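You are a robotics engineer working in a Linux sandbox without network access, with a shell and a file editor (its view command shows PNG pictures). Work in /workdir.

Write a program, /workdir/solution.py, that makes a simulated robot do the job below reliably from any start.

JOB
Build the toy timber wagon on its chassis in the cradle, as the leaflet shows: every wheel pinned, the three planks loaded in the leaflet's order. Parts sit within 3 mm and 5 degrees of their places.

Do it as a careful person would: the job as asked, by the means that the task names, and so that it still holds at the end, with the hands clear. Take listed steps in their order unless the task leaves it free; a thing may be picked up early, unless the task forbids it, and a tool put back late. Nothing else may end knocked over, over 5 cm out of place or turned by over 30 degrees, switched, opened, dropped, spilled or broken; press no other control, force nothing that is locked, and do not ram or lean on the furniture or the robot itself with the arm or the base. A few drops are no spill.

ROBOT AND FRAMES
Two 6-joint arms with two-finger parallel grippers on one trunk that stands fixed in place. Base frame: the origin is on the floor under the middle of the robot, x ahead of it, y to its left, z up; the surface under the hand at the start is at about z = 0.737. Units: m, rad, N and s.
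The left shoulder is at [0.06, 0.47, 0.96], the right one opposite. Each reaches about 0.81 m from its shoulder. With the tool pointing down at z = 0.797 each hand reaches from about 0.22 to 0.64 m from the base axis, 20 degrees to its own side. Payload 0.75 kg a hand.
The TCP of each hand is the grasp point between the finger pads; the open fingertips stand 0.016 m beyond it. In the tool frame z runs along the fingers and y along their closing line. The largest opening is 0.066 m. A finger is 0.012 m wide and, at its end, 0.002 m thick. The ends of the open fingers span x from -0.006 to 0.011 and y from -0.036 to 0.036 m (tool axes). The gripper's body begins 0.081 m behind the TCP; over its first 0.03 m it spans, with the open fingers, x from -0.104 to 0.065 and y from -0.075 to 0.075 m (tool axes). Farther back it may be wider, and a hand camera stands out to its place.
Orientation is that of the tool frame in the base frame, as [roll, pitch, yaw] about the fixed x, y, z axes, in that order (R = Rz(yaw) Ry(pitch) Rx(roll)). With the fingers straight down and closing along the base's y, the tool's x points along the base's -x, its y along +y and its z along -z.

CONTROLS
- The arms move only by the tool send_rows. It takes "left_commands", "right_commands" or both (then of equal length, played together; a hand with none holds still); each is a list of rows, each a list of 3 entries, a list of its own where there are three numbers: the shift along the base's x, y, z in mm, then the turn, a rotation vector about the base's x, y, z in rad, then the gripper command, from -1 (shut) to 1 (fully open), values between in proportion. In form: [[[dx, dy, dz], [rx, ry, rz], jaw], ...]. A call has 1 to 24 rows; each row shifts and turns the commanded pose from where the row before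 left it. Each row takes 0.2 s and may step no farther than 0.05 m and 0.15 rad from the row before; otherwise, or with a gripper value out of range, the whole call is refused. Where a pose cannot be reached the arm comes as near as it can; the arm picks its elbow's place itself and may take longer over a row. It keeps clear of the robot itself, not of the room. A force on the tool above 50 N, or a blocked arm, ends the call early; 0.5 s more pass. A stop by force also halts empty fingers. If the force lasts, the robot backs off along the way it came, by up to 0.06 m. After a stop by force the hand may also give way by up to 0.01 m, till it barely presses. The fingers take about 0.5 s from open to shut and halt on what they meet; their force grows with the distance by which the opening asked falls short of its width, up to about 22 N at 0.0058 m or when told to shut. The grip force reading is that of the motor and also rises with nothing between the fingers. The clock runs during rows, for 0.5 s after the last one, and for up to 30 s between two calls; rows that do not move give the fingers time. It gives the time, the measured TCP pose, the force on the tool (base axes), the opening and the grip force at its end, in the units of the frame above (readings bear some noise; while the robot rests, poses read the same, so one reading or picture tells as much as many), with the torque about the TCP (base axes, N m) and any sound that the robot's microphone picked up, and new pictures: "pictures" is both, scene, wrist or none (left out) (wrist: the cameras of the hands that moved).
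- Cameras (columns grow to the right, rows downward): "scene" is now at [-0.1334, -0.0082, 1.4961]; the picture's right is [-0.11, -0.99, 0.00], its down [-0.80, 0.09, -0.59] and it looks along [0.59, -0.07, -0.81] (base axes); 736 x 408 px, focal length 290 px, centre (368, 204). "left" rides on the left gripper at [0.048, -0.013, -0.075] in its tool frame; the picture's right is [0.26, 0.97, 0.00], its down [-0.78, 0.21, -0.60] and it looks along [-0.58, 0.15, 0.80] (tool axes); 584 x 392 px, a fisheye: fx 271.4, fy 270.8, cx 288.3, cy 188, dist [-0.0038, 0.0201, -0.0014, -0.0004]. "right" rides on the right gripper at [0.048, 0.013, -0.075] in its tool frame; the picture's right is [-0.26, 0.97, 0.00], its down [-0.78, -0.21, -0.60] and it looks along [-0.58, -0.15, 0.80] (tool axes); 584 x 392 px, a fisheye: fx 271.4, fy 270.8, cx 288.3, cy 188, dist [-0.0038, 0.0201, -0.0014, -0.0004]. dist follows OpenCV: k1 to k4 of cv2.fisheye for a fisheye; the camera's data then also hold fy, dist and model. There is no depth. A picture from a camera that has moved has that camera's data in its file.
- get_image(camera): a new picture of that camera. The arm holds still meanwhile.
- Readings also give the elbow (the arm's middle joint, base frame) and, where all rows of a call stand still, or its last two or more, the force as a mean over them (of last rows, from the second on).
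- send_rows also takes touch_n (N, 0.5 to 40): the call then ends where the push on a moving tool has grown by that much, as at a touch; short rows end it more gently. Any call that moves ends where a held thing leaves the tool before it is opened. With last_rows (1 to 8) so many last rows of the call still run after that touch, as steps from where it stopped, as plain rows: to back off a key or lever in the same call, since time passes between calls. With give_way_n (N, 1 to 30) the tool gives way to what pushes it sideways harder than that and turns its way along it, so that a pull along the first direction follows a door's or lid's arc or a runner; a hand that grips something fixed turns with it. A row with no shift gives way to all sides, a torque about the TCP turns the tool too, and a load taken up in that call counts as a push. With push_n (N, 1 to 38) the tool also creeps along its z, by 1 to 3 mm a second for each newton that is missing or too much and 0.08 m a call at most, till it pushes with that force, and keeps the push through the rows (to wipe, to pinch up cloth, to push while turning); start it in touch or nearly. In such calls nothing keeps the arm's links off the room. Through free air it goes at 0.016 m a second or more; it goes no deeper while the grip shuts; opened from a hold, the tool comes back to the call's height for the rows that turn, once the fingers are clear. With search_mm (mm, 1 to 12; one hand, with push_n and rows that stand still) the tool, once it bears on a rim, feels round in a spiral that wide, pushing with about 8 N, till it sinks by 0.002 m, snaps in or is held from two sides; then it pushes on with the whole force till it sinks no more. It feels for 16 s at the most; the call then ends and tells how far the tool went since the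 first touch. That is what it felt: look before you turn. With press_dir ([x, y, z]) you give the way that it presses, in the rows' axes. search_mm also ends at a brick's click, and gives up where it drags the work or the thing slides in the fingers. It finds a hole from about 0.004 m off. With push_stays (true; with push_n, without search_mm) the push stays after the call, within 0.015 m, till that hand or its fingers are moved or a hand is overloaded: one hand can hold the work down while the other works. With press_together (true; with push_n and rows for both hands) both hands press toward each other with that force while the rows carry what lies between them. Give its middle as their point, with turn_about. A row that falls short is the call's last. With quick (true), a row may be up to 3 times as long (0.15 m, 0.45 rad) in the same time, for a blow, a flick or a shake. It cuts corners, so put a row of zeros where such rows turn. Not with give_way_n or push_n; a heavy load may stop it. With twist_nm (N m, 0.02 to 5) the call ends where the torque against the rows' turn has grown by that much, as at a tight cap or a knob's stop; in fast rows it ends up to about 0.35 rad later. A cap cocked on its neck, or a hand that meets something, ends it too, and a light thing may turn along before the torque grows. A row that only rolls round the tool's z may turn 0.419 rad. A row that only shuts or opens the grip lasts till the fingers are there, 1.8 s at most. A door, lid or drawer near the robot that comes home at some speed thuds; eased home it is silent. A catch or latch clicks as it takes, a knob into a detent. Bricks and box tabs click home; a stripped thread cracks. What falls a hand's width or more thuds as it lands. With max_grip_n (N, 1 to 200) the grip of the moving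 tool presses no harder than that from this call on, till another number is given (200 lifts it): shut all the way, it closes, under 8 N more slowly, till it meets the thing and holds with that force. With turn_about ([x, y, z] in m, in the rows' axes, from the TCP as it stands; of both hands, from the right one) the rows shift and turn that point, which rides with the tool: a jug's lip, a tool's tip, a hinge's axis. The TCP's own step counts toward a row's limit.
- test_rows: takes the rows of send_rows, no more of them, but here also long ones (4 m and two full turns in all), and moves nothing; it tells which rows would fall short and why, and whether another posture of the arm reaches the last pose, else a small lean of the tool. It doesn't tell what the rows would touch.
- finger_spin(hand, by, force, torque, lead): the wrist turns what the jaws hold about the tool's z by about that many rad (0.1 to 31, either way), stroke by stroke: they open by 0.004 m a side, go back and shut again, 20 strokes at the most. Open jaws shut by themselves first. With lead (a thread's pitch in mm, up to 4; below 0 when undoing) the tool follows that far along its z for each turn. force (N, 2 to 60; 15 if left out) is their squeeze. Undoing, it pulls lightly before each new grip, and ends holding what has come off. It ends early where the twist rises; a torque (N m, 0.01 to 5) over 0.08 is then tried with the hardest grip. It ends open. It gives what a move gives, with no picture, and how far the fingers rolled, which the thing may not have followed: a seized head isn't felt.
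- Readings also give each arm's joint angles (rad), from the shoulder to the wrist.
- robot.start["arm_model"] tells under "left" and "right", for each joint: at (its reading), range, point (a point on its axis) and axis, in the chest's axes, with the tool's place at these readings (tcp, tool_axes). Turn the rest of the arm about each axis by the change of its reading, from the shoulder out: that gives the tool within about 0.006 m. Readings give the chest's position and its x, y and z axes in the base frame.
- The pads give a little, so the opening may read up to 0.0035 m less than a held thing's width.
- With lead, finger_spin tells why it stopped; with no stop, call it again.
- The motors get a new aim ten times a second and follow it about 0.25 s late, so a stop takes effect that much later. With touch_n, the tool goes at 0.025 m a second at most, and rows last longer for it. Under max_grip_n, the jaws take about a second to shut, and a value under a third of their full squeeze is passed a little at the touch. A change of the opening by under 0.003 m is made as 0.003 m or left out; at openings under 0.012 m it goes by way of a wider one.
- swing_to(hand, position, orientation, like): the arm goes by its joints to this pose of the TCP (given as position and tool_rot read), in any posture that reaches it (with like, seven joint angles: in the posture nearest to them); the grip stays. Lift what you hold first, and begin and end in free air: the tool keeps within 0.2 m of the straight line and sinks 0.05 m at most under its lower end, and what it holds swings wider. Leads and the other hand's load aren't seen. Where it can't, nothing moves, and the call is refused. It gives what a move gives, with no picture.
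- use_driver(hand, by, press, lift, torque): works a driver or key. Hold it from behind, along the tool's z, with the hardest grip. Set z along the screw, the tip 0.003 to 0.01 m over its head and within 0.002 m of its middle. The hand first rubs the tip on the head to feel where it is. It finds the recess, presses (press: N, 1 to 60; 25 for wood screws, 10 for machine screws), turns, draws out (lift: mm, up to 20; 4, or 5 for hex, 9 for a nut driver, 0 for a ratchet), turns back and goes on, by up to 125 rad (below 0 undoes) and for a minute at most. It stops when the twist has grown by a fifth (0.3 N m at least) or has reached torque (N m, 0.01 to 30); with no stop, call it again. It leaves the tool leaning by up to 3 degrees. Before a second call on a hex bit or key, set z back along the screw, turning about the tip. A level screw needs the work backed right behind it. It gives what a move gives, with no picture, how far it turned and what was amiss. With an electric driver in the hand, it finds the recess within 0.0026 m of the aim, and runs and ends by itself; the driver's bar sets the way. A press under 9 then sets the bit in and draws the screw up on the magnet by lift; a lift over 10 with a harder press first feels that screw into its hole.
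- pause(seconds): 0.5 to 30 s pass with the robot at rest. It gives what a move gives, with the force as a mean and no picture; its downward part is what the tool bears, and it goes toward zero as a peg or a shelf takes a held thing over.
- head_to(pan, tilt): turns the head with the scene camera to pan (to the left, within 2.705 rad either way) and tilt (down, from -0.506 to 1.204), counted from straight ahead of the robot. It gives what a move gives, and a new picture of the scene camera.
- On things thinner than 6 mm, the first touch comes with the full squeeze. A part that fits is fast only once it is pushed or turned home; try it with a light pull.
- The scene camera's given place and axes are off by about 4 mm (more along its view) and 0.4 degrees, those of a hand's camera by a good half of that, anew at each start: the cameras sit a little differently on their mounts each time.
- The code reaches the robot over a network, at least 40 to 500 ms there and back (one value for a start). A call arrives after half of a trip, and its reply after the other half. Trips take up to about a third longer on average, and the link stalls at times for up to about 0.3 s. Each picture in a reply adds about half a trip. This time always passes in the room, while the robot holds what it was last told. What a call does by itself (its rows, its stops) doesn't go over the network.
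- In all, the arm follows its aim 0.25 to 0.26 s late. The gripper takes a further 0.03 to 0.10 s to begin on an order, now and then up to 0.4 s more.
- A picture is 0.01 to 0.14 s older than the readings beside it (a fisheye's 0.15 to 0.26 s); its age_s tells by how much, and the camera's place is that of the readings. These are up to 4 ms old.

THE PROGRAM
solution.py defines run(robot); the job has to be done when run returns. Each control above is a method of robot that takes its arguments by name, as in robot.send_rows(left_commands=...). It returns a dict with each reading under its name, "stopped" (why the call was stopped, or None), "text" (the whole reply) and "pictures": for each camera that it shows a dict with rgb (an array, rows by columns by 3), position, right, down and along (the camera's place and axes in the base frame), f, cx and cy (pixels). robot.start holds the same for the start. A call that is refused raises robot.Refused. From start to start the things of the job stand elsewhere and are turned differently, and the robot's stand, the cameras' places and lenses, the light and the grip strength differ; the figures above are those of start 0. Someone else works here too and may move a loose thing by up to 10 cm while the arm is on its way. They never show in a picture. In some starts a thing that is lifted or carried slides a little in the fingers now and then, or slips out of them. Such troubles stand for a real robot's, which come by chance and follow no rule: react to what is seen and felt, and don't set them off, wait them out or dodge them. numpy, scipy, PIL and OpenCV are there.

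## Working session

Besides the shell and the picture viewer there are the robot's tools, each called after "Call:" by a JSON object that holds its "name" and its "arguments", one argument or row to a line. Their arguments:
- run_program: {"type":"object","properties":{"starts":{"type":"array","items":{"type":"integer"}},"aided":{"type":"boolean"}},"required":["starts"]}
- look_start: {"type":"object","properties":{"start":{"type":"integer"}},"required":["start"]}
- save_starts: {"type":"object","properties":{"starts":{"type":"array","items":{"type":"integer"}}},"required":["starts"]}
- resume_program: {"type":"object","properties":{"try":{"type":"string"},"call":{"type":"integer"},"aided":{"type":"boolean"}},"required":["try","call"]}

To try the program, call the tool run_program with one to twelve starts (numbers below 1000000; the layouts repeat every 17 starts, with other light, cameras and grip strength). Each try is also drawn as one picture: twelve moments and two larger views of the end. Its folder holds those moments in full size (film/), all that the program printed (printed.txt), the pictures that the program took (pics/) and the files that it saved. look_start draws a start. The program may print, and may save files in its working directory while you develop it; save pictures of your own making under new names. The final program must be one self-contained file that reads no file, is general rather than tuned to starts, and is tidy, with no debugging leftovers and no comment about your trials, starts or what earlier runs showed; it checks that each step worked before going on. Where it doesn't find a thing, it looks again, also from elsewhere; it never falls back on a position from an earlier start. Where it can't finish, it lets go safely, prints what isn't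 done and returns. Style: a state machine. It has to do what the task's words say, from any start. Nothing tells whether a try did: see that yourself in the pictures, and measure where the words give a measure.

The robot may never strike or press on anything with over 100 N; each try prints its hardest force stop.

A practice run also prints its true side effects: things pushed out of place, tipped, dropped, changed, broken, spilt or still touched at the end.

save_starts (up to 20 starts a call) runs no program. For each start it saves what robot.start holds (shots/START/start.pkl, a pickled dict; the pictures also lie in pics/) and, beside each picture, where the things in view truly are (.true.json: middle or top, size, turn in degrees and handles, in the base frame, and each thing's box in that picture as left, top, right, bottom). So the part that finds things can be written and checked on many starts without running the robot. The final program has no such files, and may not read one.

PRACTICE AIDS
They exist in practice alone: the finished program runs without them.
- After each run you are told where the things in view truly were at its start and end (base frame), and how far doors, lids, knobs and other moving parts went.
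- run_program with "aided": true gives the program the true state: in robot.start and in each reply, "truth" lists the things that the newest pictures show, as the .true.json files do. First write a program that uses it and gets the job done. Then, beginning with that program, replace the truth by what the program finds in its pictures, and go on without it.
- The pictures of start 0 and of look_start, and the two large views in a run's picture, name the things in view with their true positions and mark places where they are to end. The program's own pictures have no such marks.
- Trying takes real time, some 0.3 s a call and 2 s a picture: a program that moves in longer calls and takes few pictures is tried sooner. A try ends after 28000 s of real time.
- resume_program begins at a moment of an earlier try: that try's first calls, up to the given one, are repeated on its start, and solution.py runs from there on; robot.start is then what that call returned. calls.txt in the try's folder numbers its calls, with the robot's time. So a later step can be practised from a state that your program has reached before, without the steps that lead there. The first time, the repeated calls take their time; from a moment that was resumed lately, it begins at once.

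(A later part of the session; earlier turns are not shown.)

```bash
cd /workdir; ls; wc -l src/*.py
```

```text
bm.py
data
dev.py
e.py
e2.py
ed.py
ev.sh
exp
fake.py
fb.py
fd.py
lay.py
lg.py
mb.py
mc.py
md.py
mdv.py
mk.sh
mont.py
mu.py
old
pics
pm.sh
rs.py
runs
sb.py
shots
show.sh
solution.py
src
start0
sv.py
t11.py
t12.py
t13.py
t14.py
t15.py
t16.py
t17.py
t18.py
t19.py
t20.py
t21.py
t22.py
t23.py
t24.py
t25.py
t26.py
t27.py
t28.py
t29.py
t30.py
t31.py
t32.py
t33.py
t34.py
t35.py
t36.py
t37.py
t38.py
t39.py
t40.py
t41.py
t42.py
t43.py
t44.py
t45.py
t46.py
t47.py
t48.py
t49.py
t50.py
t51.py
t52.py
t53.py
t54.py
tr.py
v
wb.py
    18 src/00_head.py
   182 src/10_geom.py
    90 src/20_model.py
   201 src/25_kit.py
   230 src/30_vision.py
    80 src/40_kin.py
   111 src/45_site.py
   224 src/50_arm.py
   122 src/60_survey.py
   167 src/65_find.py
   108 src/67_look.py
   185 src/70_plan.py
   245 src/75_handle.py
    78 src/80_board.py
   267 src/90_main.py
  2308 total
```

```bash
cd /workdir; cat src/75_handle.py
```

```text
# ---------------------------------------------------------------- handling a part

def sight(arm, part, shift, twist):
    """Looks at a part that lies near the hand and corrects its pose."""
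    if not confirm(arm.site, [look(arm, part)], part, shift, twist):
        part.lose(part.pose)
        raise Setback(f"the {part.name} is not where it was")


def watch(arm, creep=0.01):
    """Looks where the hand is, and whether the part has slid in it."""
    if arm.gap < 1:
        raise Setback(f"the {arm.held.name} has slipped out")
    view = look(arm)
    fit = find_slide(arm, view, creep)
    if fit.found < 0.45 and fit.missing > 8:
        raise Setback(f"the {arm.held.name} does not show in the fingers")
    arm.in_hand, arm.watched_at = inv(arm.tool) @ fit.motion @ arm.load, arm.tool
    return view


def find_slide(arm, view, creep):
    """Fits the held part. Mostly it stays put or sinks a little, so anything else has to show very clearly."""
    bare = copy.copy(view)
    bare.riders = view.riders[:1]

    def fit(aside, down, turned=0, tool=arm.tool):
        pads = arm.tool @ pose(FINGERTIP - 6 * Z, rot(np.arctan2(tool[2, 0], tool[2, 2]) * Y))
        spread = (aside, min(aside, 0.4), down, min(aside, 1), 2.5 * aside, min(aside, 1))
        trial = Fit([bare], [arm.held.moved(arm.load)], arm.site.scene(), pads, spread, 2.5, swell=0.3)
        trial.twist[4] = turned * DEG
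        return (trial.search(250) if down > 1 else trial).refine((3, 2))

    def better(trial, margin):
        gain = trial.count - trial.missing - best.count + best.missing
        return trial if gain > margin * (best.count + best.missing + 50) else best

    best = fit(creep, creep)
    for tool in (arm.watched_at, arm.tool):
        best = better(fit(0.6 + 2 * creep, 3, tool=tool), 0.13)
    for slide in ((3, 3), (7, 7), (7, 7, 30), (7, 7, -30), (7, 7, 60), (7, 7, -60), (14, 14)):
        if best.found < 0.65 and best.missing > 8:
            best = better(fit(*slide), 0.25)
    return best


def go_by_wagon(arm, view):
    """Takes the hand's place from the wagon alone."""
    track_wagon(arm.site, [view])
    wagon = arm.site.wagon()
    fit = Fit([view], wagon, arm.site.scene(*wagon), arm.tool, (2, 1.5, 1.5, 0.3, 0.3, 0.3), 3).search(200)
    if fit.refine((3, 2)).found > 0.5 and fit.count > 35:
        view.pose = inv(fit.motion) @ view.pose
        arm.seen_at(view.pose @ inv(arm.mount))
    return view


def backed(tool, height):
    """The tool drawn upward in the plane of its pads."""
    return pose(unit(Z - tool[2, 1] * tool[:3, 1]) * height) @ tool


def take_hold(part, hold):
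    """Closes the fingers on a part.

    One on the board's edge rolls off at a jolt, so the fingertips stay above the board and the outer one comes first.
    """
    def poised():
        return backed(pose(hold.way_in + care) @ part.pose @ grip.pose, max(sunk - hold.way_in[2], 0))

    arm, grip, part.pose = hold.arm, hold.grip, hold.place
    sunk = part.hull[:, 2].max() - apply(part.pose @ grip.pose, FINGERTIP)[2] + 3
    closing, inward = (part.pose @ grip.pose)[:3, 1], arm.site.inward(part)
    care = 2 * (closing * (closing @ inward) + norm(inward) * Z)
    arm.jaw, play = hold.opening + 3 * abs(closing @ inward), (hold.opening - grip.width) / 2
    arm.travel(pose(18 * Z) @ poised())
    sight(arm, part, 6, 12)
    arm.reach(poised(), (5, 0.5 * play, 5))
    sight(arm, part, 2, 4)
    if hold.way_in.any() and part.kind.apart(part.pose, hold.place) > 3.5:
        raise Setback(f"the {part.name} lies otherwise than it seemed")
    arm.reach(pose(care) @ part.pose @ grip.pose, (3, 0.7 * play, 2), free=False)
    seen = (inv(arm.tool) @ part.pose @ grip.pose)[:3, 3] * (1, 0, 1)
    arm.grip(0)
    if not max(grip.closed.width - 5, 1) < arm.gap < grip.width + 3:
        part.fumbles += 1
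        if part.fumbles > 1 and arm.gap < 1:
            part.lose(part.pose)
        let_go(arm, hold.opening, hold.way_in)
        raise Setback(f"the fingers did not close on the {part.name}")
    arm.held, arm.in_hand, arm.watched_at = part, pose(seen) @ inv(grip.closed.pose), arm.tool
    part.pose, part.fumbles = None, 0


def let_go(arm, opening, way=ORIGIN):
    """Opens the fingers and draws them off what they held, upward unless a way is given."""
    if arm.held:
        arm.held.pose, arm.held = arm.load, None
    arm.grip(opening)
    arm.move(pose(way) @ arm.tool if way.any() else backed(arm.tool, 32), pace=4, free=False)


def lift_out(hold, relief):
    """Brings the held part into free air. One that is caught on something is put back."""
    arm, part = hold.arm, hold.arm.held
    stops = [arm.tool, pose(hold.way_out + Z) @ arm.tool] if hold.way_out.any() else [arm.tool]
    sunk = -relief.above(apply(stops[-1] @ arm.in_hand, part.kind.hull))[:, 3].min()
    stops.append(pose(max(25, sunk + 5) * Z) @ stops[-1])
    for passed, stop in enumerate(stops[1:]):
        with contextlib.suppress(Blocked):
            arm.move(stop, pace=5, free=False)
        if norm((stop - arm.tool)[:3, 3]) > 15:
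            arm.move(*stops[passed::-1], pace=5, free=False)
            let_go(arm, hold.opening, hold.way_in)
            raise Blocked(f"the {part.name} is caught on something")


def put_down(hold):
    arm, part = hold.arm, hold.arm.held
    arm.travel(pose(30 * Z) @ hold.place @ inv(arm.in_hand))
    for height in (13, -0.5):
        watch(arm)
        arm.move(pose(height * Z) @ hold.place @ inv(arm.in_hand), pace=4, free=height > 0)
    let_go(arm, hold.opening)
    part.pose = hold.place
    sight(arm, part, 5, 12)


def check_seat(site, views, seat, part):
    """Sees how a part sits in its seat. Gives how far it is from home: endless if it is gone, nan if it is hidden."""
    def fit_at(height):
        guess = site.home(seat) @ pose(height * Z)
        pivot = guess @ pose(min(seat.depth / 2 - seat.kind.half[2], 0) * Z)
        return Fit(views, [part.moved(guess)], site.scene(part), pivot, spread, 2.5).search(250).refine((3, 2))

    spread = (0.2, 0.2, 3, 2, 2, 0.1) if seat.kind.round else (seat.kind.half[0] / 16, 1, 2, 0.5, 0.5, 1)
    highest = np.clip(site.offset(seat, part.pose)[1], 0, seat.depth)
    fit = max(map(fit_at, np.arange(0, highest + 2, 5)), key=lambda trial: trial.count - trial.missing)
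    if fit.count < 12 and fit.missing < 20:
        return np.nan
    if fit.found < 0.5 or fit.support(np.eye(3)[np.argmax(spread)]) < 0.35:
        return np.inf
    part.pose = fit.motion @ fit.bodies[0].pose
    return max(site.offset(seat, part.pose))


def leeway(site, seat):
    """How far from home a part is left alone. A wheel has to leave room for its pin, which then keeps it in place."""
    free, covered = (1.7, 5) if "wheel" in seat.name else (2.6, 3.1)
    return covered if site.covering(seat) else free


def surely_home(site, seat, miss):
    return miss < leeway(site, seat) - 0.7


def view_seats(site, arms, seats):
    """Looks at filled seats, from more sides while in doubt. Those whose part is not home count as empty again."""
    views, misses = {seat: [] for seat in seats}, dict.fromkeys(seats, np.nan)
    for lean, arm in itertools.product((0, 20, -20), arms):
        doubtful = [seat for seat in seats
                    if seat.place[1, 3] * arm.sign > -40 and not surely_home(site, seat, misses[seat])]
        if doubtful:
            middle = np.mean([seat.part.pose[:3, 3] for seat in doubtful], 0)
            for view in look_at([arm], middle + 30 * arm.sign * Y, 210, lean):
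                go_by_wagon(arm, view)
                for seat in doubtful:
                    views[seat].append(view)
                    misses[seat] = check_seat(site, views[seat], seat, seat.part)
    for seat, miss in reversed(misses.items()):
        if leeway(site, seat) < miss < np.inf:
            seat.part.unseat()
        elif miss == np.inf and not site.covering(seat):
            seat.part.lose(seat.part.pose)


class Fitting:
    """Guides the part in a hand into its seat."""

    def __init__(self, seat, hold):
        self.seat, self.arm, self.site, self.opening = seat, hold.arm, hold.arm.site, hold.opening
        self.turned = inv(self.site.home(seat)) @ seat.kind.aligned(self.site.home(seat), hold.place)

    def tool(self, height, aside=ORIGIN):
        return self.site.home(self.seat) @ pose(height * Z + aside) @ self.turned @ inv(self.arm.in_hand)

    def measure(self):
        go_by_wagon(self.arm, watch(self.arm))
        return self.site.offset(self.seat, self.arm.load)

    def wriggle(self, start, end, circle, force=0, aim=ORIGIN):
        """Moves the part along its seat's axis, circling a little, so that it finds its way and does not jam."""
        steps = np.linspace(0, 1, int(abs(start - end) / 2.5) + (10 if circle else 3))[1:]
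        goals = [self.tool(start + (end - start) * t, aim + circle * np.sin(np.pi * t) ** 0.5 * (rot(1.1 * i * Z) @ X))
                 for i, t in enumerate(steps)]
        self.arm.move(*goals, free=False, push=-force * self.site.home(self.seat)[:3, 2])

    def approach(self):
        self.arm.travel(pose(22 * Z) @ self.tool(self.seat.depth + 6))
        self.measure()

    def entered(self):
        return self.site.entered(self.seat, self.arm.load, 2.5 if self.seat.kind.round else 4)

    def enter(self, circle, nearer):
        """Lines the part up and lets its nose feel for the hole. Tells whether it went in.

        The camera judges distance worst, so the aim may be taken a little nearer to it or farther.
        """
        depth, lead = self.seat.depth, self.seat.chamfer + 4
        aim = nearer * unit((inv(self.site.home(self.seat)) @ self.tool(depth) @ self.arm.mount)[:3, 3] * (1, 1, 0))
        self.arm.reach(self.tool(depth + 3, aim), (1.8, 1.3, 1.8))
        self.wriggle(depth + 1, depth - lead, circle, aim=aim)
        aside, height = self.measure()
        if aside < 1.5 and not self.entered():
            self.wriggle(height - 2, height - 7, 1, aim=aim)
            self.measure()
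        return self.entered()

    def drive_home(self):
        """Pushes ever harder, but sideways less than would slide the board. Gives the way that is left to go."""
        height = self.site.offset(self.seat, self.arm.load)[1]
        for force, circle in ((1, 0), (3, 0.7), (6, 1), (10, 1.3)):
            self.wriggle(height, 0, circle, min(force, 4 + 6 * self.site.home(self.seat)[2, 2]))
            height = self.measure()[1]
            if height < 1.1:
                break
        return height

    def hover(self):
        """Centres a plank just over its place, where the fingertips cannot drag the one below. Gives its height."""
        for _ in range(5):
            self.arm.reach(self.tool(2.5), (1.2, 0.9, 1.4), free=False)
            aside, height = self.measure()
            if aside < 1.3 and 0.8 < height < 4:
                break
        return height

    def withdraw(self):
        height = self.site.offset(self.seat, self.arm.load)[1]
        if height < self.seat.depth + 3:
            way = self.site.home(self.seat)[:3, 2] * (self.seat.depth + 5 - height)
            self.arm.move(pose(way) @ self.arm.tool, pace=3, free=False)
```

```bash
cd /workdir; cat src/90_main.py; cat mk.sh; cat exp/hooks.py
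```

```text
# ---------------------------------------------------------------- the state machine

class Builder:
    """Each state is a method that does one step, checks it, and returns the next state."""
    PATIENCE, MOST_SECONDS, MOST_SEARCHES, MOST_LOST = 12, 3300, 3, 8

    def __init__(self, robot):
        self.robot, self.site = robot, Site(pose((500, 0, BOARD_LEVEL)), USUAL_SCALE)
        self.arms = right, left = [Arm(robot, side, self.site) for side in ("right", "left")]
        right.other, left.other = left, right
        self.seat = self.part = self.hold = self.planner = self.fitting = None
        self.surveyed = self.drawn = self.closing = False
        self.setbacks = self.inspections = 0
        self.state = self.find_jig

    def run(self):
        while self.state:
            try:
                self.state = self.state()
            except (Setback, self.robot.Refused) as trouble:
                print("Setback:", trouble)
                self.setbacks += 5 if isinstance(trouble, Blocked) else 1
                self.state = self.recover if self.setbacks < self.PATIENCE + 5 else self.report

    # Finding things

    def find_jig(self):
        for arm in self.arms:
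            arm.swing(arm.chain.forward(arm.parked))
            arm.rest()
        rough = rough_site(View(self.robot.get_image(camera="scene")["pictures"]["scene"]))
        for pan in (0, 0.35, -0.35):
            rough = rough or rough_site(View(self.robot.head_to(pan=pan, tilt=0.9)["pictures"]["scene"]))
        if not rough:
            raise Setback("the jig is not in sight")
        self.site.set_up(rough.frame, rough.scale)
        return self.take_stock

    def take_stock(self):
        views = survey(self.site, self.arms)
        track_wagon(self.site, views)
        check_stands(self.site, views)
        self.surveyed = True
        Search(self.site, self.arms).scan(views)
        return self.choose

    def search(self):
        Search(self.site, self.arms).tour(self.part)
        return self.choose

    # Deciding what comes next

    def choose(self):
        site, self.hold, self.fitting = self.site, None, None
        if not site.empty():
            return self.inspect
        if max(arm.reply["clock"] for arm in self.arms) > self.MOST_SECONDS or len(site.lost()) > self.MOST_LOST:
            return self.close
        seat = site.empty()[0]
        for part in site.loose(seat.kind):
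            if site.entered(seat, part.pose) and surely_home(site, seat, max(site.offset(seat, part.pose))):
                part.sit(seat)
                return self.choose
        for self.part in site.lost():
            needed = self.part.kind is seat.kind and not site.loose(seat.kind)
            if self.part.searches < self.MOST_SEARCHES - (not needed):
                return self.search
        if not site.loose(seat.kind):
            return self.close
        if site.covering(seat):
            return self.shift(site.covering(seat)[-1]) or self.close
        for part in self.in_the_way():
            if self.shift(part):
                return self.pick
        return self.plan if self.drawn else self.draw_near

    def shift(self, part):
        """Plans to move a part out of the way. Gives the state that begins it, or None if there is no way."""
        part.unseat()
        planner = Planner(self.site, self.arms, part, self.site.empty(part.kind))
        hold = planner.to_shift()
        if hold.cost == np.inf:
            return None
        self.planner, self.hold, self.seat = planner, hold, None
        return self.pick

    def in_the_way(self):
        """The loose parts that would not ride on the board or, once it is near, lie under the wagon or in a lane."""
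        site, relief = self.site, Relief(lanes(self.site), 4, (0,))
        if not self.drawn:
            return [part for part in site.loose() if part.on_bench() or site.inward(part).any()]
        return [part for part in site.loose()
                if site.under_wagon(part) or (relief.above(part.hull).min() < 0 and not site.begun(part))]

    def plan(self):
        """Picks the part for the next seat, and whether it goes there straight or is put down for another grip."""
        site, seat = self.site, self.site.empty()[0]
        parts = [part for part in site.loose(seat.kind) if site.entered(seat, part.pose)] or site.loose(seat.kind)
        planners, plans = [Planner(site, self.arms, part, [seat]) for part in parts], []
        for planner in planners:
            hold = planner.to_fit(planner.part.pose)
            plans.append((hold.cost + norm((planner.part.pose - seat.place)[:3, 3]) / 200, hold, planner, seat))
        if min(map(first, plans)) > 4 + min(planners[0].fitting.values()):
            plans += [(hold.cost + 5, hold, planner, None) for planner in planners for hold in [planner.to_shift()]]
        cost, hold, self.planner, self.seat = min(plans, key=first)
        if cost == np.inf:
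            raise Setback(f"no way was found to fit the {seat.name}")
        self.hold = hold
        return self.review if self.seat else self.pick

    def review(self):
        """Makes sure that what the next part will cover is still home. A wheel without its pin creeps outward."""
        below = [seat for seat in self.site.seats if self.seat.covers(seat) and not self.site.covering(seat)]
        view_seats(self.site, self.arms, below)
        return self.pick if all(seat.part for seat in below) else self.choose

    # Moving the board

    def draw_near(self):
        site, goal = self.site, working_place(self.site)
        if way_to(site, goal) > 15:
            left_behind = [part for part in site.loose() if part.on_bench()]
            slide_board(site, self.arms, goal)
            for part in left_behind:
                part.pose = inv(site.frame) @ site.first_frame @ part.pose
            recheck(site, self.arms, [part for part in site.loose() if not part.kind.berths])
        self.drawn = True
        return self.choose

    def close(self):
        """Puts the board back where it was and takes the hands away."""
        self.closing, self.hold = True, None
        if way_to(self.site, self.site.first_frame) > 15:
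            slide_board(self.site, self.arms, self.site.first_frame)
        for arm in self.arms:
            arm.rest()
        return self.report

    # Moving a part

    def pick(self):
        arm, self.part = self.hold.arm, self.planner.part
        self.part.tried_grips.append((arm, self.hold.grip))
        take_hold(self.part, self.hold)
        for seat in self.site.empty(self.part.kind):
            if self.site.entered(seat, arm.load) and seat is self.seat:
                self.fitting = Fitting(seat, self.hold)
                return self.press
            if self.site.entered(seat, arm.load):
                Fitting(seat, self.hold).withdraw()
        lift_out(self.hold, self.planner.relief)
        if arm.gap > self.hold.grip.closed.width + 1.5 and not self.seat:
            arm.in_hand = inv(self.hold.grip.pose)
            return self.lay_down
        watch(arm, 0.3)
        return self.carry if self.seat else self.put_aside

    def present_grip(self):
        grip = copy.copy(self.hold.grip)
        grip.pose = inv(self.hold.arm.in_hand)
        return grip

    def put_aside(self):
        hold = self.planner.to_put_down(self.hold.arm, self.present_grip())
        if hold.cost == np.inf:
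            return self.lay_down
        put_down(hold)
        return self.choose

    def lay_down(self):
        """Lowers a part that sits badly in the fingers onto a free spot and lets it find its own rest."""
        arm, part = self.hold.arm, self.part
        places = [level(spot, yaw * DEG) @ turn(Y, 180 - tilt) @ arm.in_hand for _, spot in free_spots(self.site, part)
                  for yaw in range(-90, 91, 30) for tilt in (0, 20, 40)]
        tools = np.array([pose((1 - apply(place, part.kind.hull)[:, 2].min()) * Z) @ place for place in places])
        tools = tools @ inv(arm.in_hand)
        tools[:, 2, 3] = np.maximum(tools[:, 2, 3], FINGERTIP[2] + 2)
        tool = tools[(arm.strain(tools) + np.arange(len(tools)) / 20).argmin()]
        arm.travel(pose(40 * Z) @ tool)
        arm.move(tool, pace=4, free=False)
        let_go(arm, arm.gap + 14)
        part.lose(part.pose)
        return self.choose

    def carry(self):
        hold = self.planner.at_seat(self.hold.arm, self.present_grip(), self.seat)
        if hold.cost == np.inf:
            return self.put_aside
        fitting = Fitting(self.seat, hold)
        fitting.approach()
        self.fitting = fitting
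        return self.insert

    def insert(self):
        for circle, nearer in ((0.6, 0), (1.2, 0), (1.2, 1.8), (1.2, -1.8)):
            if self.fitting.enter(circle, nearer):
                return self.press
            self.fitting.withdraw()
            self.fitting.measure()
        raise Setback(f"the {self.seat.name} does not go in")

    def press(self):
        height = self.fitting.hover() if "plank" in self.seat.name else self.fitting.drive_home()
        if height > 0.4 * self.seat.depth:
            raise Setback(f"the {self.seat.name} is stuck on its way")
        return self.release

    def release(self):
        let_go(self.hold.arm, self.fitting.opening)
        return self.check

    # Checking and recovering

    def check(self):
        """Sees whether the part that has just left the hand sits in its seat."""
        arm, part = self.hold.arm, self.part
        view = go_by_wagon(arm, look(arm, part))
        part.sit(self.seat)
        if not surely_home(self.site, self.seat, check_seat(self.site, [view], self.seat, part)):
            view_seats(self.site, self.arms, [self.seat])
        if not part.seat:
            raise Setback(f"the {self.seat.name} is not home")
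        self.setbacks = 0
        return self.choose

    def inspect(self):
        self.inspections += 1
        view_seats(self.site, self.arms, self.site.seats)
        return self.choose if self.site.empty() and self.inspections < 3 else self.close

    def recover(self):
        """After a setback: tries again with what is still in a hand, or else frees the hands and looks afresh."""
        fitting, self.fitting = self.fitting, None
        for arm in self.arms:
            if arm.held and arm.gap > 1 and self.setbacks < self.PATIENCE + 2:
                if fitting:
                    fitting.withdraw()
                steps = [self.carry] * bool(self.seat) + [self.put_aside] * (not self.hold.grip.risk) + [self.lay_down]
                return self.lay_down if self.setbacks >= self.PATIENCE else steps[(self.setbacks - 1) % len(steps)]
            if arm.held and self.seat and norm((arm.load - self.seat.place)[:3, 3]) < self.seat.depth + 40:
                let_go(arm, arm.gap + 8)
                return self.check
            if arm.held:
                arm.held.lose(arm.load)
                arm.held = None
            if arm.jaw == 0:
                let_go(arm, arm.gap + 12)
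        if self.closing or self.setbacks >= self.PATIENCE:
            return self.close
        if not self.surveyed:
            return self.find_jig
        return self.look_around if self.setbacks % 2 == 0 else self.choose

    def look_around(self):
        recheck(self.site, self.arms, self.site.loose())
        view_seats(self.site, self.arms, [seat for seat in self.site.seats if seat.part])
        return self.choose

    def report(self):
        undone = [seat.name for seat in self.site.empty()]
        print("Not done: " + ", ".join(undone) if undone else "The wagon is built.")


def run(robot):
    Builder(robot).run()
#!/bin/bash
# mk.sh [extra python lines...] : dev build
cd /workdir; cat src/*.py exp/hooks.py > solution.py; for l in "$@"; do echo "$l" >> solution.py; done; python3 -c "compile(open('solution.py').read(),'s','exec')"


# ======== dev hooks
import pickle, os, time, traceback, io, types
np.set_printoptions(precision=1,suppress=True,linewidth=200)
LOG=[]; G=globals(); OUT=open('dev.txt','w') if __name__!='dev' else None
def say(*a):
    if OUT: print(REC.n if REC else '',*a,file=OUT,flush=True)
    else: print(*a)
REC=None
class Rec:
    def __init__(s,r): s.r=r; s.start=r.start; s.Refused=r.Refused; s.n=0; s.clock=0; s.truth=r.start.get('truth'); s.pics={}; s.all=list(s.truth or [])
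    def __getattr__(s,name):
        def f(**kw):
            rep=getattr(s.r,name)(**kw); s.n+=1; s.clock=rep.get('clock',s.clock)
            if rep.get('pictures'):
                s.truth=rep.get('truth'); s.all+=s.truth or []
            extra=[l for l in rep.get('text','').split('\n') if not l.startswith(('left','right','chest','head','clock','stops so far')) and l.strip()]
            if extra and name!='get_image': say('   !!',extra,{k:v for k,v in rep.items() if not k.startswith(('left','right','chest','head','clock','text','pict','truth'))})
            return rep
        return f
class Pk(pickle.Pickler):
    def persistent_id(s,o):
        if isinstance(o,Rec): return 'REC'
        if isinstance(o,type) and G.get(o.__name__) is o and o.__module__==Site.__module__: return o.__name__
class Up(pickle.Unpickler):
    def persistent_load(s,i): return G[i]
def dumps(o): b=io.BytesIO(); Pk(b).dump(o); return b.getvalue()
def loads(b): return Up(io.BytesIO(b)).load()
def wrap(owner,name,after=None,before=None):
    get,put=(owner.__getitem__,owner.__setitem__) if isinstance(owner,dict) else (lambda n:getattr(owner,n),lambda n,v:setattr(owner,n,v))
    f=get(name)
    @functools.wraps(f)
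    def g(*a,**k):
        b=before(*a,**k) if before else None
        r=f(*a,**k)
        if after: after(r,b,*a,**k)
        return r
    put(name,g)
def tw(T): return np.r_[T[:3,3],rotvec(T)/DEG]
def true_of(site,part,place):
    c=apply(place,(0,0,-10*site.scale*(part.name=='linchpin')))
    T=[(apply(inv(site.frame),np.array(t['centre'])*1000),t) for t in REC.truth or [] if 'centre' in t and all(w in t['name'] for w in part.name.split())]
    if not T: return ''
    p,t=min(T,key=lambda x:norm(x[0]-c)); return 'true-seen %s tilt %s'%(p-c,t['tilt'])
FITS=[]
def hook():
    wrap(Fit,'refine',lambda r,b,s,*a:FITS.append('%.2f/%d'%(s.found,s.count)))
    def pic(v,b,arm):
        FITS.clear(); v.n=REC.n
        LOG.append(dict(n=REC.n,side=arm.side,view=types.SimpleNamespace(pose=v.pose),gap=arm.gap,mount=arm.mount,q=arm.q,frame=arm.site.frame,first=arm.site.first_frame,scale=arm.site.scale,truth=REC.truth,live=v,arm=arm)); snap(True)
    def snap(new=False):
        if new and len(LOG)>1 and 'live' in LOG[-2]: LOG[-2]['pose']=LOG[-2].pop('live').pose; LOG[-2].pop('arm')
        l=LOG[-1]; arm=l['arm']; site=arm.site
        l.update(pose=l['live'].pose,tool=arm.tool,parts=[p.pose for p in site.parts],chassis=site.chassis.pose,held=site.parts.index(arm.held) if arm.held else None,in_hand=arm.in_hand)
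    wrap(Arm,'picture',pic)
    wrap(G,'sight',lambda r,b,arm,part,*a:(snap(),say('   sight',*FITS,'fix',arm.fix[:3],'d',tw(part.pose@inv(b))[3:],(part.pose-b)[:3,3],'rel',(inv(arm.tool)@part.pose@B.hold.grip.pose)[:3,3] if B.hold else '','F',arm.force,true_of(arm.site,part,part.pose))),lambda arm,part,*a:part.pose)
    wrap(G,'watch',lambda r,b,arm,*a:(snap(),say('   watch',*FITS,'fix',arm.fix[:3],'inhand',tw(pose(6*Z-FINGERTIP)@arm.in_hand@B.hold.grip.pose@pose(FINGERTIP-6*Z)),'gap %.1f'%arm.gap,'F',arm.force)))
    def off(r,b,f):
        snap(); T=inv(f.site.home(f.seat))@f.arm.tool@f.arm.in_hand@inv(f.turned); n=pose(-f.seat.kind.half[2]*Z); say('      off',tw(inv(n)@T@n),'depth %.1f'%f.seat.depth,FITS[-1])
    wrap(Fitting,'measure',off)
    def cs(r,b,site,view,seat,part):
        snap(); say('   seat',seat.name,len(view),FITS[-1],'%.1f'%r,tw(inv(site.home(seat))@seat.kind.aligned(part.pose,site.home(seat))),bool(part.seat),true_of(site,part,part.pose))
    wrap(G,'check_seat',cs)
    wrap(Finder,'identify',lambda r,b,f,spot,*a:r[0]>.4 and say('   ident',f.kind.name,len(f.stains),'%.2f'%r[0],r[1][:3,3],'tilt %d'%angle(r[1][:3,2],Z),true_of(f.site,Part(f.kind),r[1])))
    wrap(G,'look_at',lambda r,b,arms,t,*a:(snap(),say('   look_at',t,*FITS)))
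    wrap(G,'confirm',lambda r,b,site,views,part,*a:len(views)>1 and say('   stand',part.name,FITS[-1],(part.pose-b)[:3,3],tw(part.pose@inv(b))[3:]),lambda s,v,part,*a:part.pose)
    wrap(G,'pull',lambda r,b,site,arms,m:say('   pull',tw(m),'got',tw(inv(b)@site.frame),'gaps',[a.gap for a in arms],[a.force for a in arms]),lambda s,*a:s.frame)
    wrap(G,'take_handle',lambda r,b,h:say('   handle',h.grip.pose[:3,3],h.grip.pose[:3,2],'%.2f'%h.cost,h.arm.gap,*FITS))
    wrap(G,'track_wagon',lambda r,b,s,v:abs(s.chassis.pose[0,3]-b)>.7 and say('   wagon x %.1f'%s.chassis.pose[0,3],*FITS[-2:]),lambda s,v:s.chassis.pose[0,3])
    def score(r,n0,b):
        site=b.site; T=[t for t in REC.all[n0:] if 'centre' in t]; D={}
        if not T: return
        for seat in site.seats:
            c=apply(site.home(seat),(0,0,-10*site.scale*('pin' in seat.name)))
            C=[(apply(inv(site.frame),np.array(t['centre'])*1000)-c,t['tilt']) for t in T if all(w in t['name'] for w in seat.kind.name.split())]
            C=[x for x in C if norm(x[0])<25]
            if C: D[seat]=min(C,key=lambda x:norm(x[0]))
        ref=[s for s in D if 'pin' in s.name or 'bolster' in s.name]
        A=lambda s:np.c_[np.eye(3),np.cross(Z,s.place[:3,3])]
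        x=np.linalg.lstsq(np.vstack([A(s) for s in ref]),np.concatenate([D[s][0] for s in ref]),rcond=None)[0]
        for s in D: say('   TRUE',s.name,D[s][0]-A(s)@x,D[s][1])
        print('true',len(D),'worst',[(s.name,round(float(norm(D[s][0]-A(s)@x)),1)) for s in sorted(D,key=lambda s:-norm(D[s][0]-A(s)@x))[:2]],'tilt',max(min(D[s][1]%90,90-D[s][1]%90) for s in D))
    wrap(Builder,'inspect',score,lambda b:len(REC.all))
    wrap(Setback,'__init__',lambda r,b,s,*a:say('## SETBACK',*a))
    wrap(Arm,'follow',lambda r,b,a,path,*x,**k:say('         mv',len(path),'miss',(a.tool-a.tool_at(path[-1]))[:3,3],'trim',a.trim,'F',a.force))
def dump():
    L=[{k:v for k,v in l.items() if k not in('live','arm','view')} for l in LOG]; pickle.dump(L,open('log.pkl','wb'))
def run(robot):
    global REC,B
    REC=Rec(robot); hook()
    if robot.start.get('clock',0)>1:
        B,REC.n,name=loads(open(RESUME,'rb').read()); B.state=getattr(B,name); REC.n0=REC.n
        if 'patch' in G: patch(B)
    else: B=Builder(REC)
    def state(name):
        def before(b,*a):
            say('==',name,'clock %d cpu %d'%(REC.clock,time.process_time()),'board',tw(inv(b.site.first_frame)@b.site.frame)[[0,1,5]])
            if name in ('pick',):
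                h=b.hold; say('  ',b.planner.part.name,b.planner.part.pose[:3,3],'->',b.seat and b.seat.name,h.arm.side,'cost %.2f'%h.cost,'grip',b.planner.part.kind.grips.index(h.grip.closed) if h.grip.closed in b.planner.part.kind.grips else -1,"risk",h.grip.risk,'open %.0f'%h.opening,'toolz',(h.place@h.grip.pose)[:3,2]*10)
            if name in CKS:
                c=copy.copy(b); c.planner=c.fitting=c.state=None
                for k in ('views',): setattr(c,k,[])
                open('ck%04d.pkl'%REC.n,'wb').write(dumps((c,REC.n,name))); dump()
            if 'STOP' in G and STOP(b,name) or REC.clock>LIMIT: raise SystemExit
        return before
    for name in STATES:
        if hasattr(Builder,name): wrap(Builder,name,before=state(name))
    B.state=getattr(B,B.state.__name__)
    try: B.run()
    except SystemExit: pass
    except Exception: say(traceback.format_exc()); print(traceback.format_exc()[-700:])
    finally:
        dump(); print('seated',sum(bool(s.part) for s in B.site.seats),'calls',REC.n,'clock',round(REC.clock),'cpu',round(time.process_time()))
STATES='find_jig take_stock choose pick put_aside lay_down carry insert press release check review draw_near close search recover look_around inspect'.split()
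CKS=('choose',); LIMIT=2000
```

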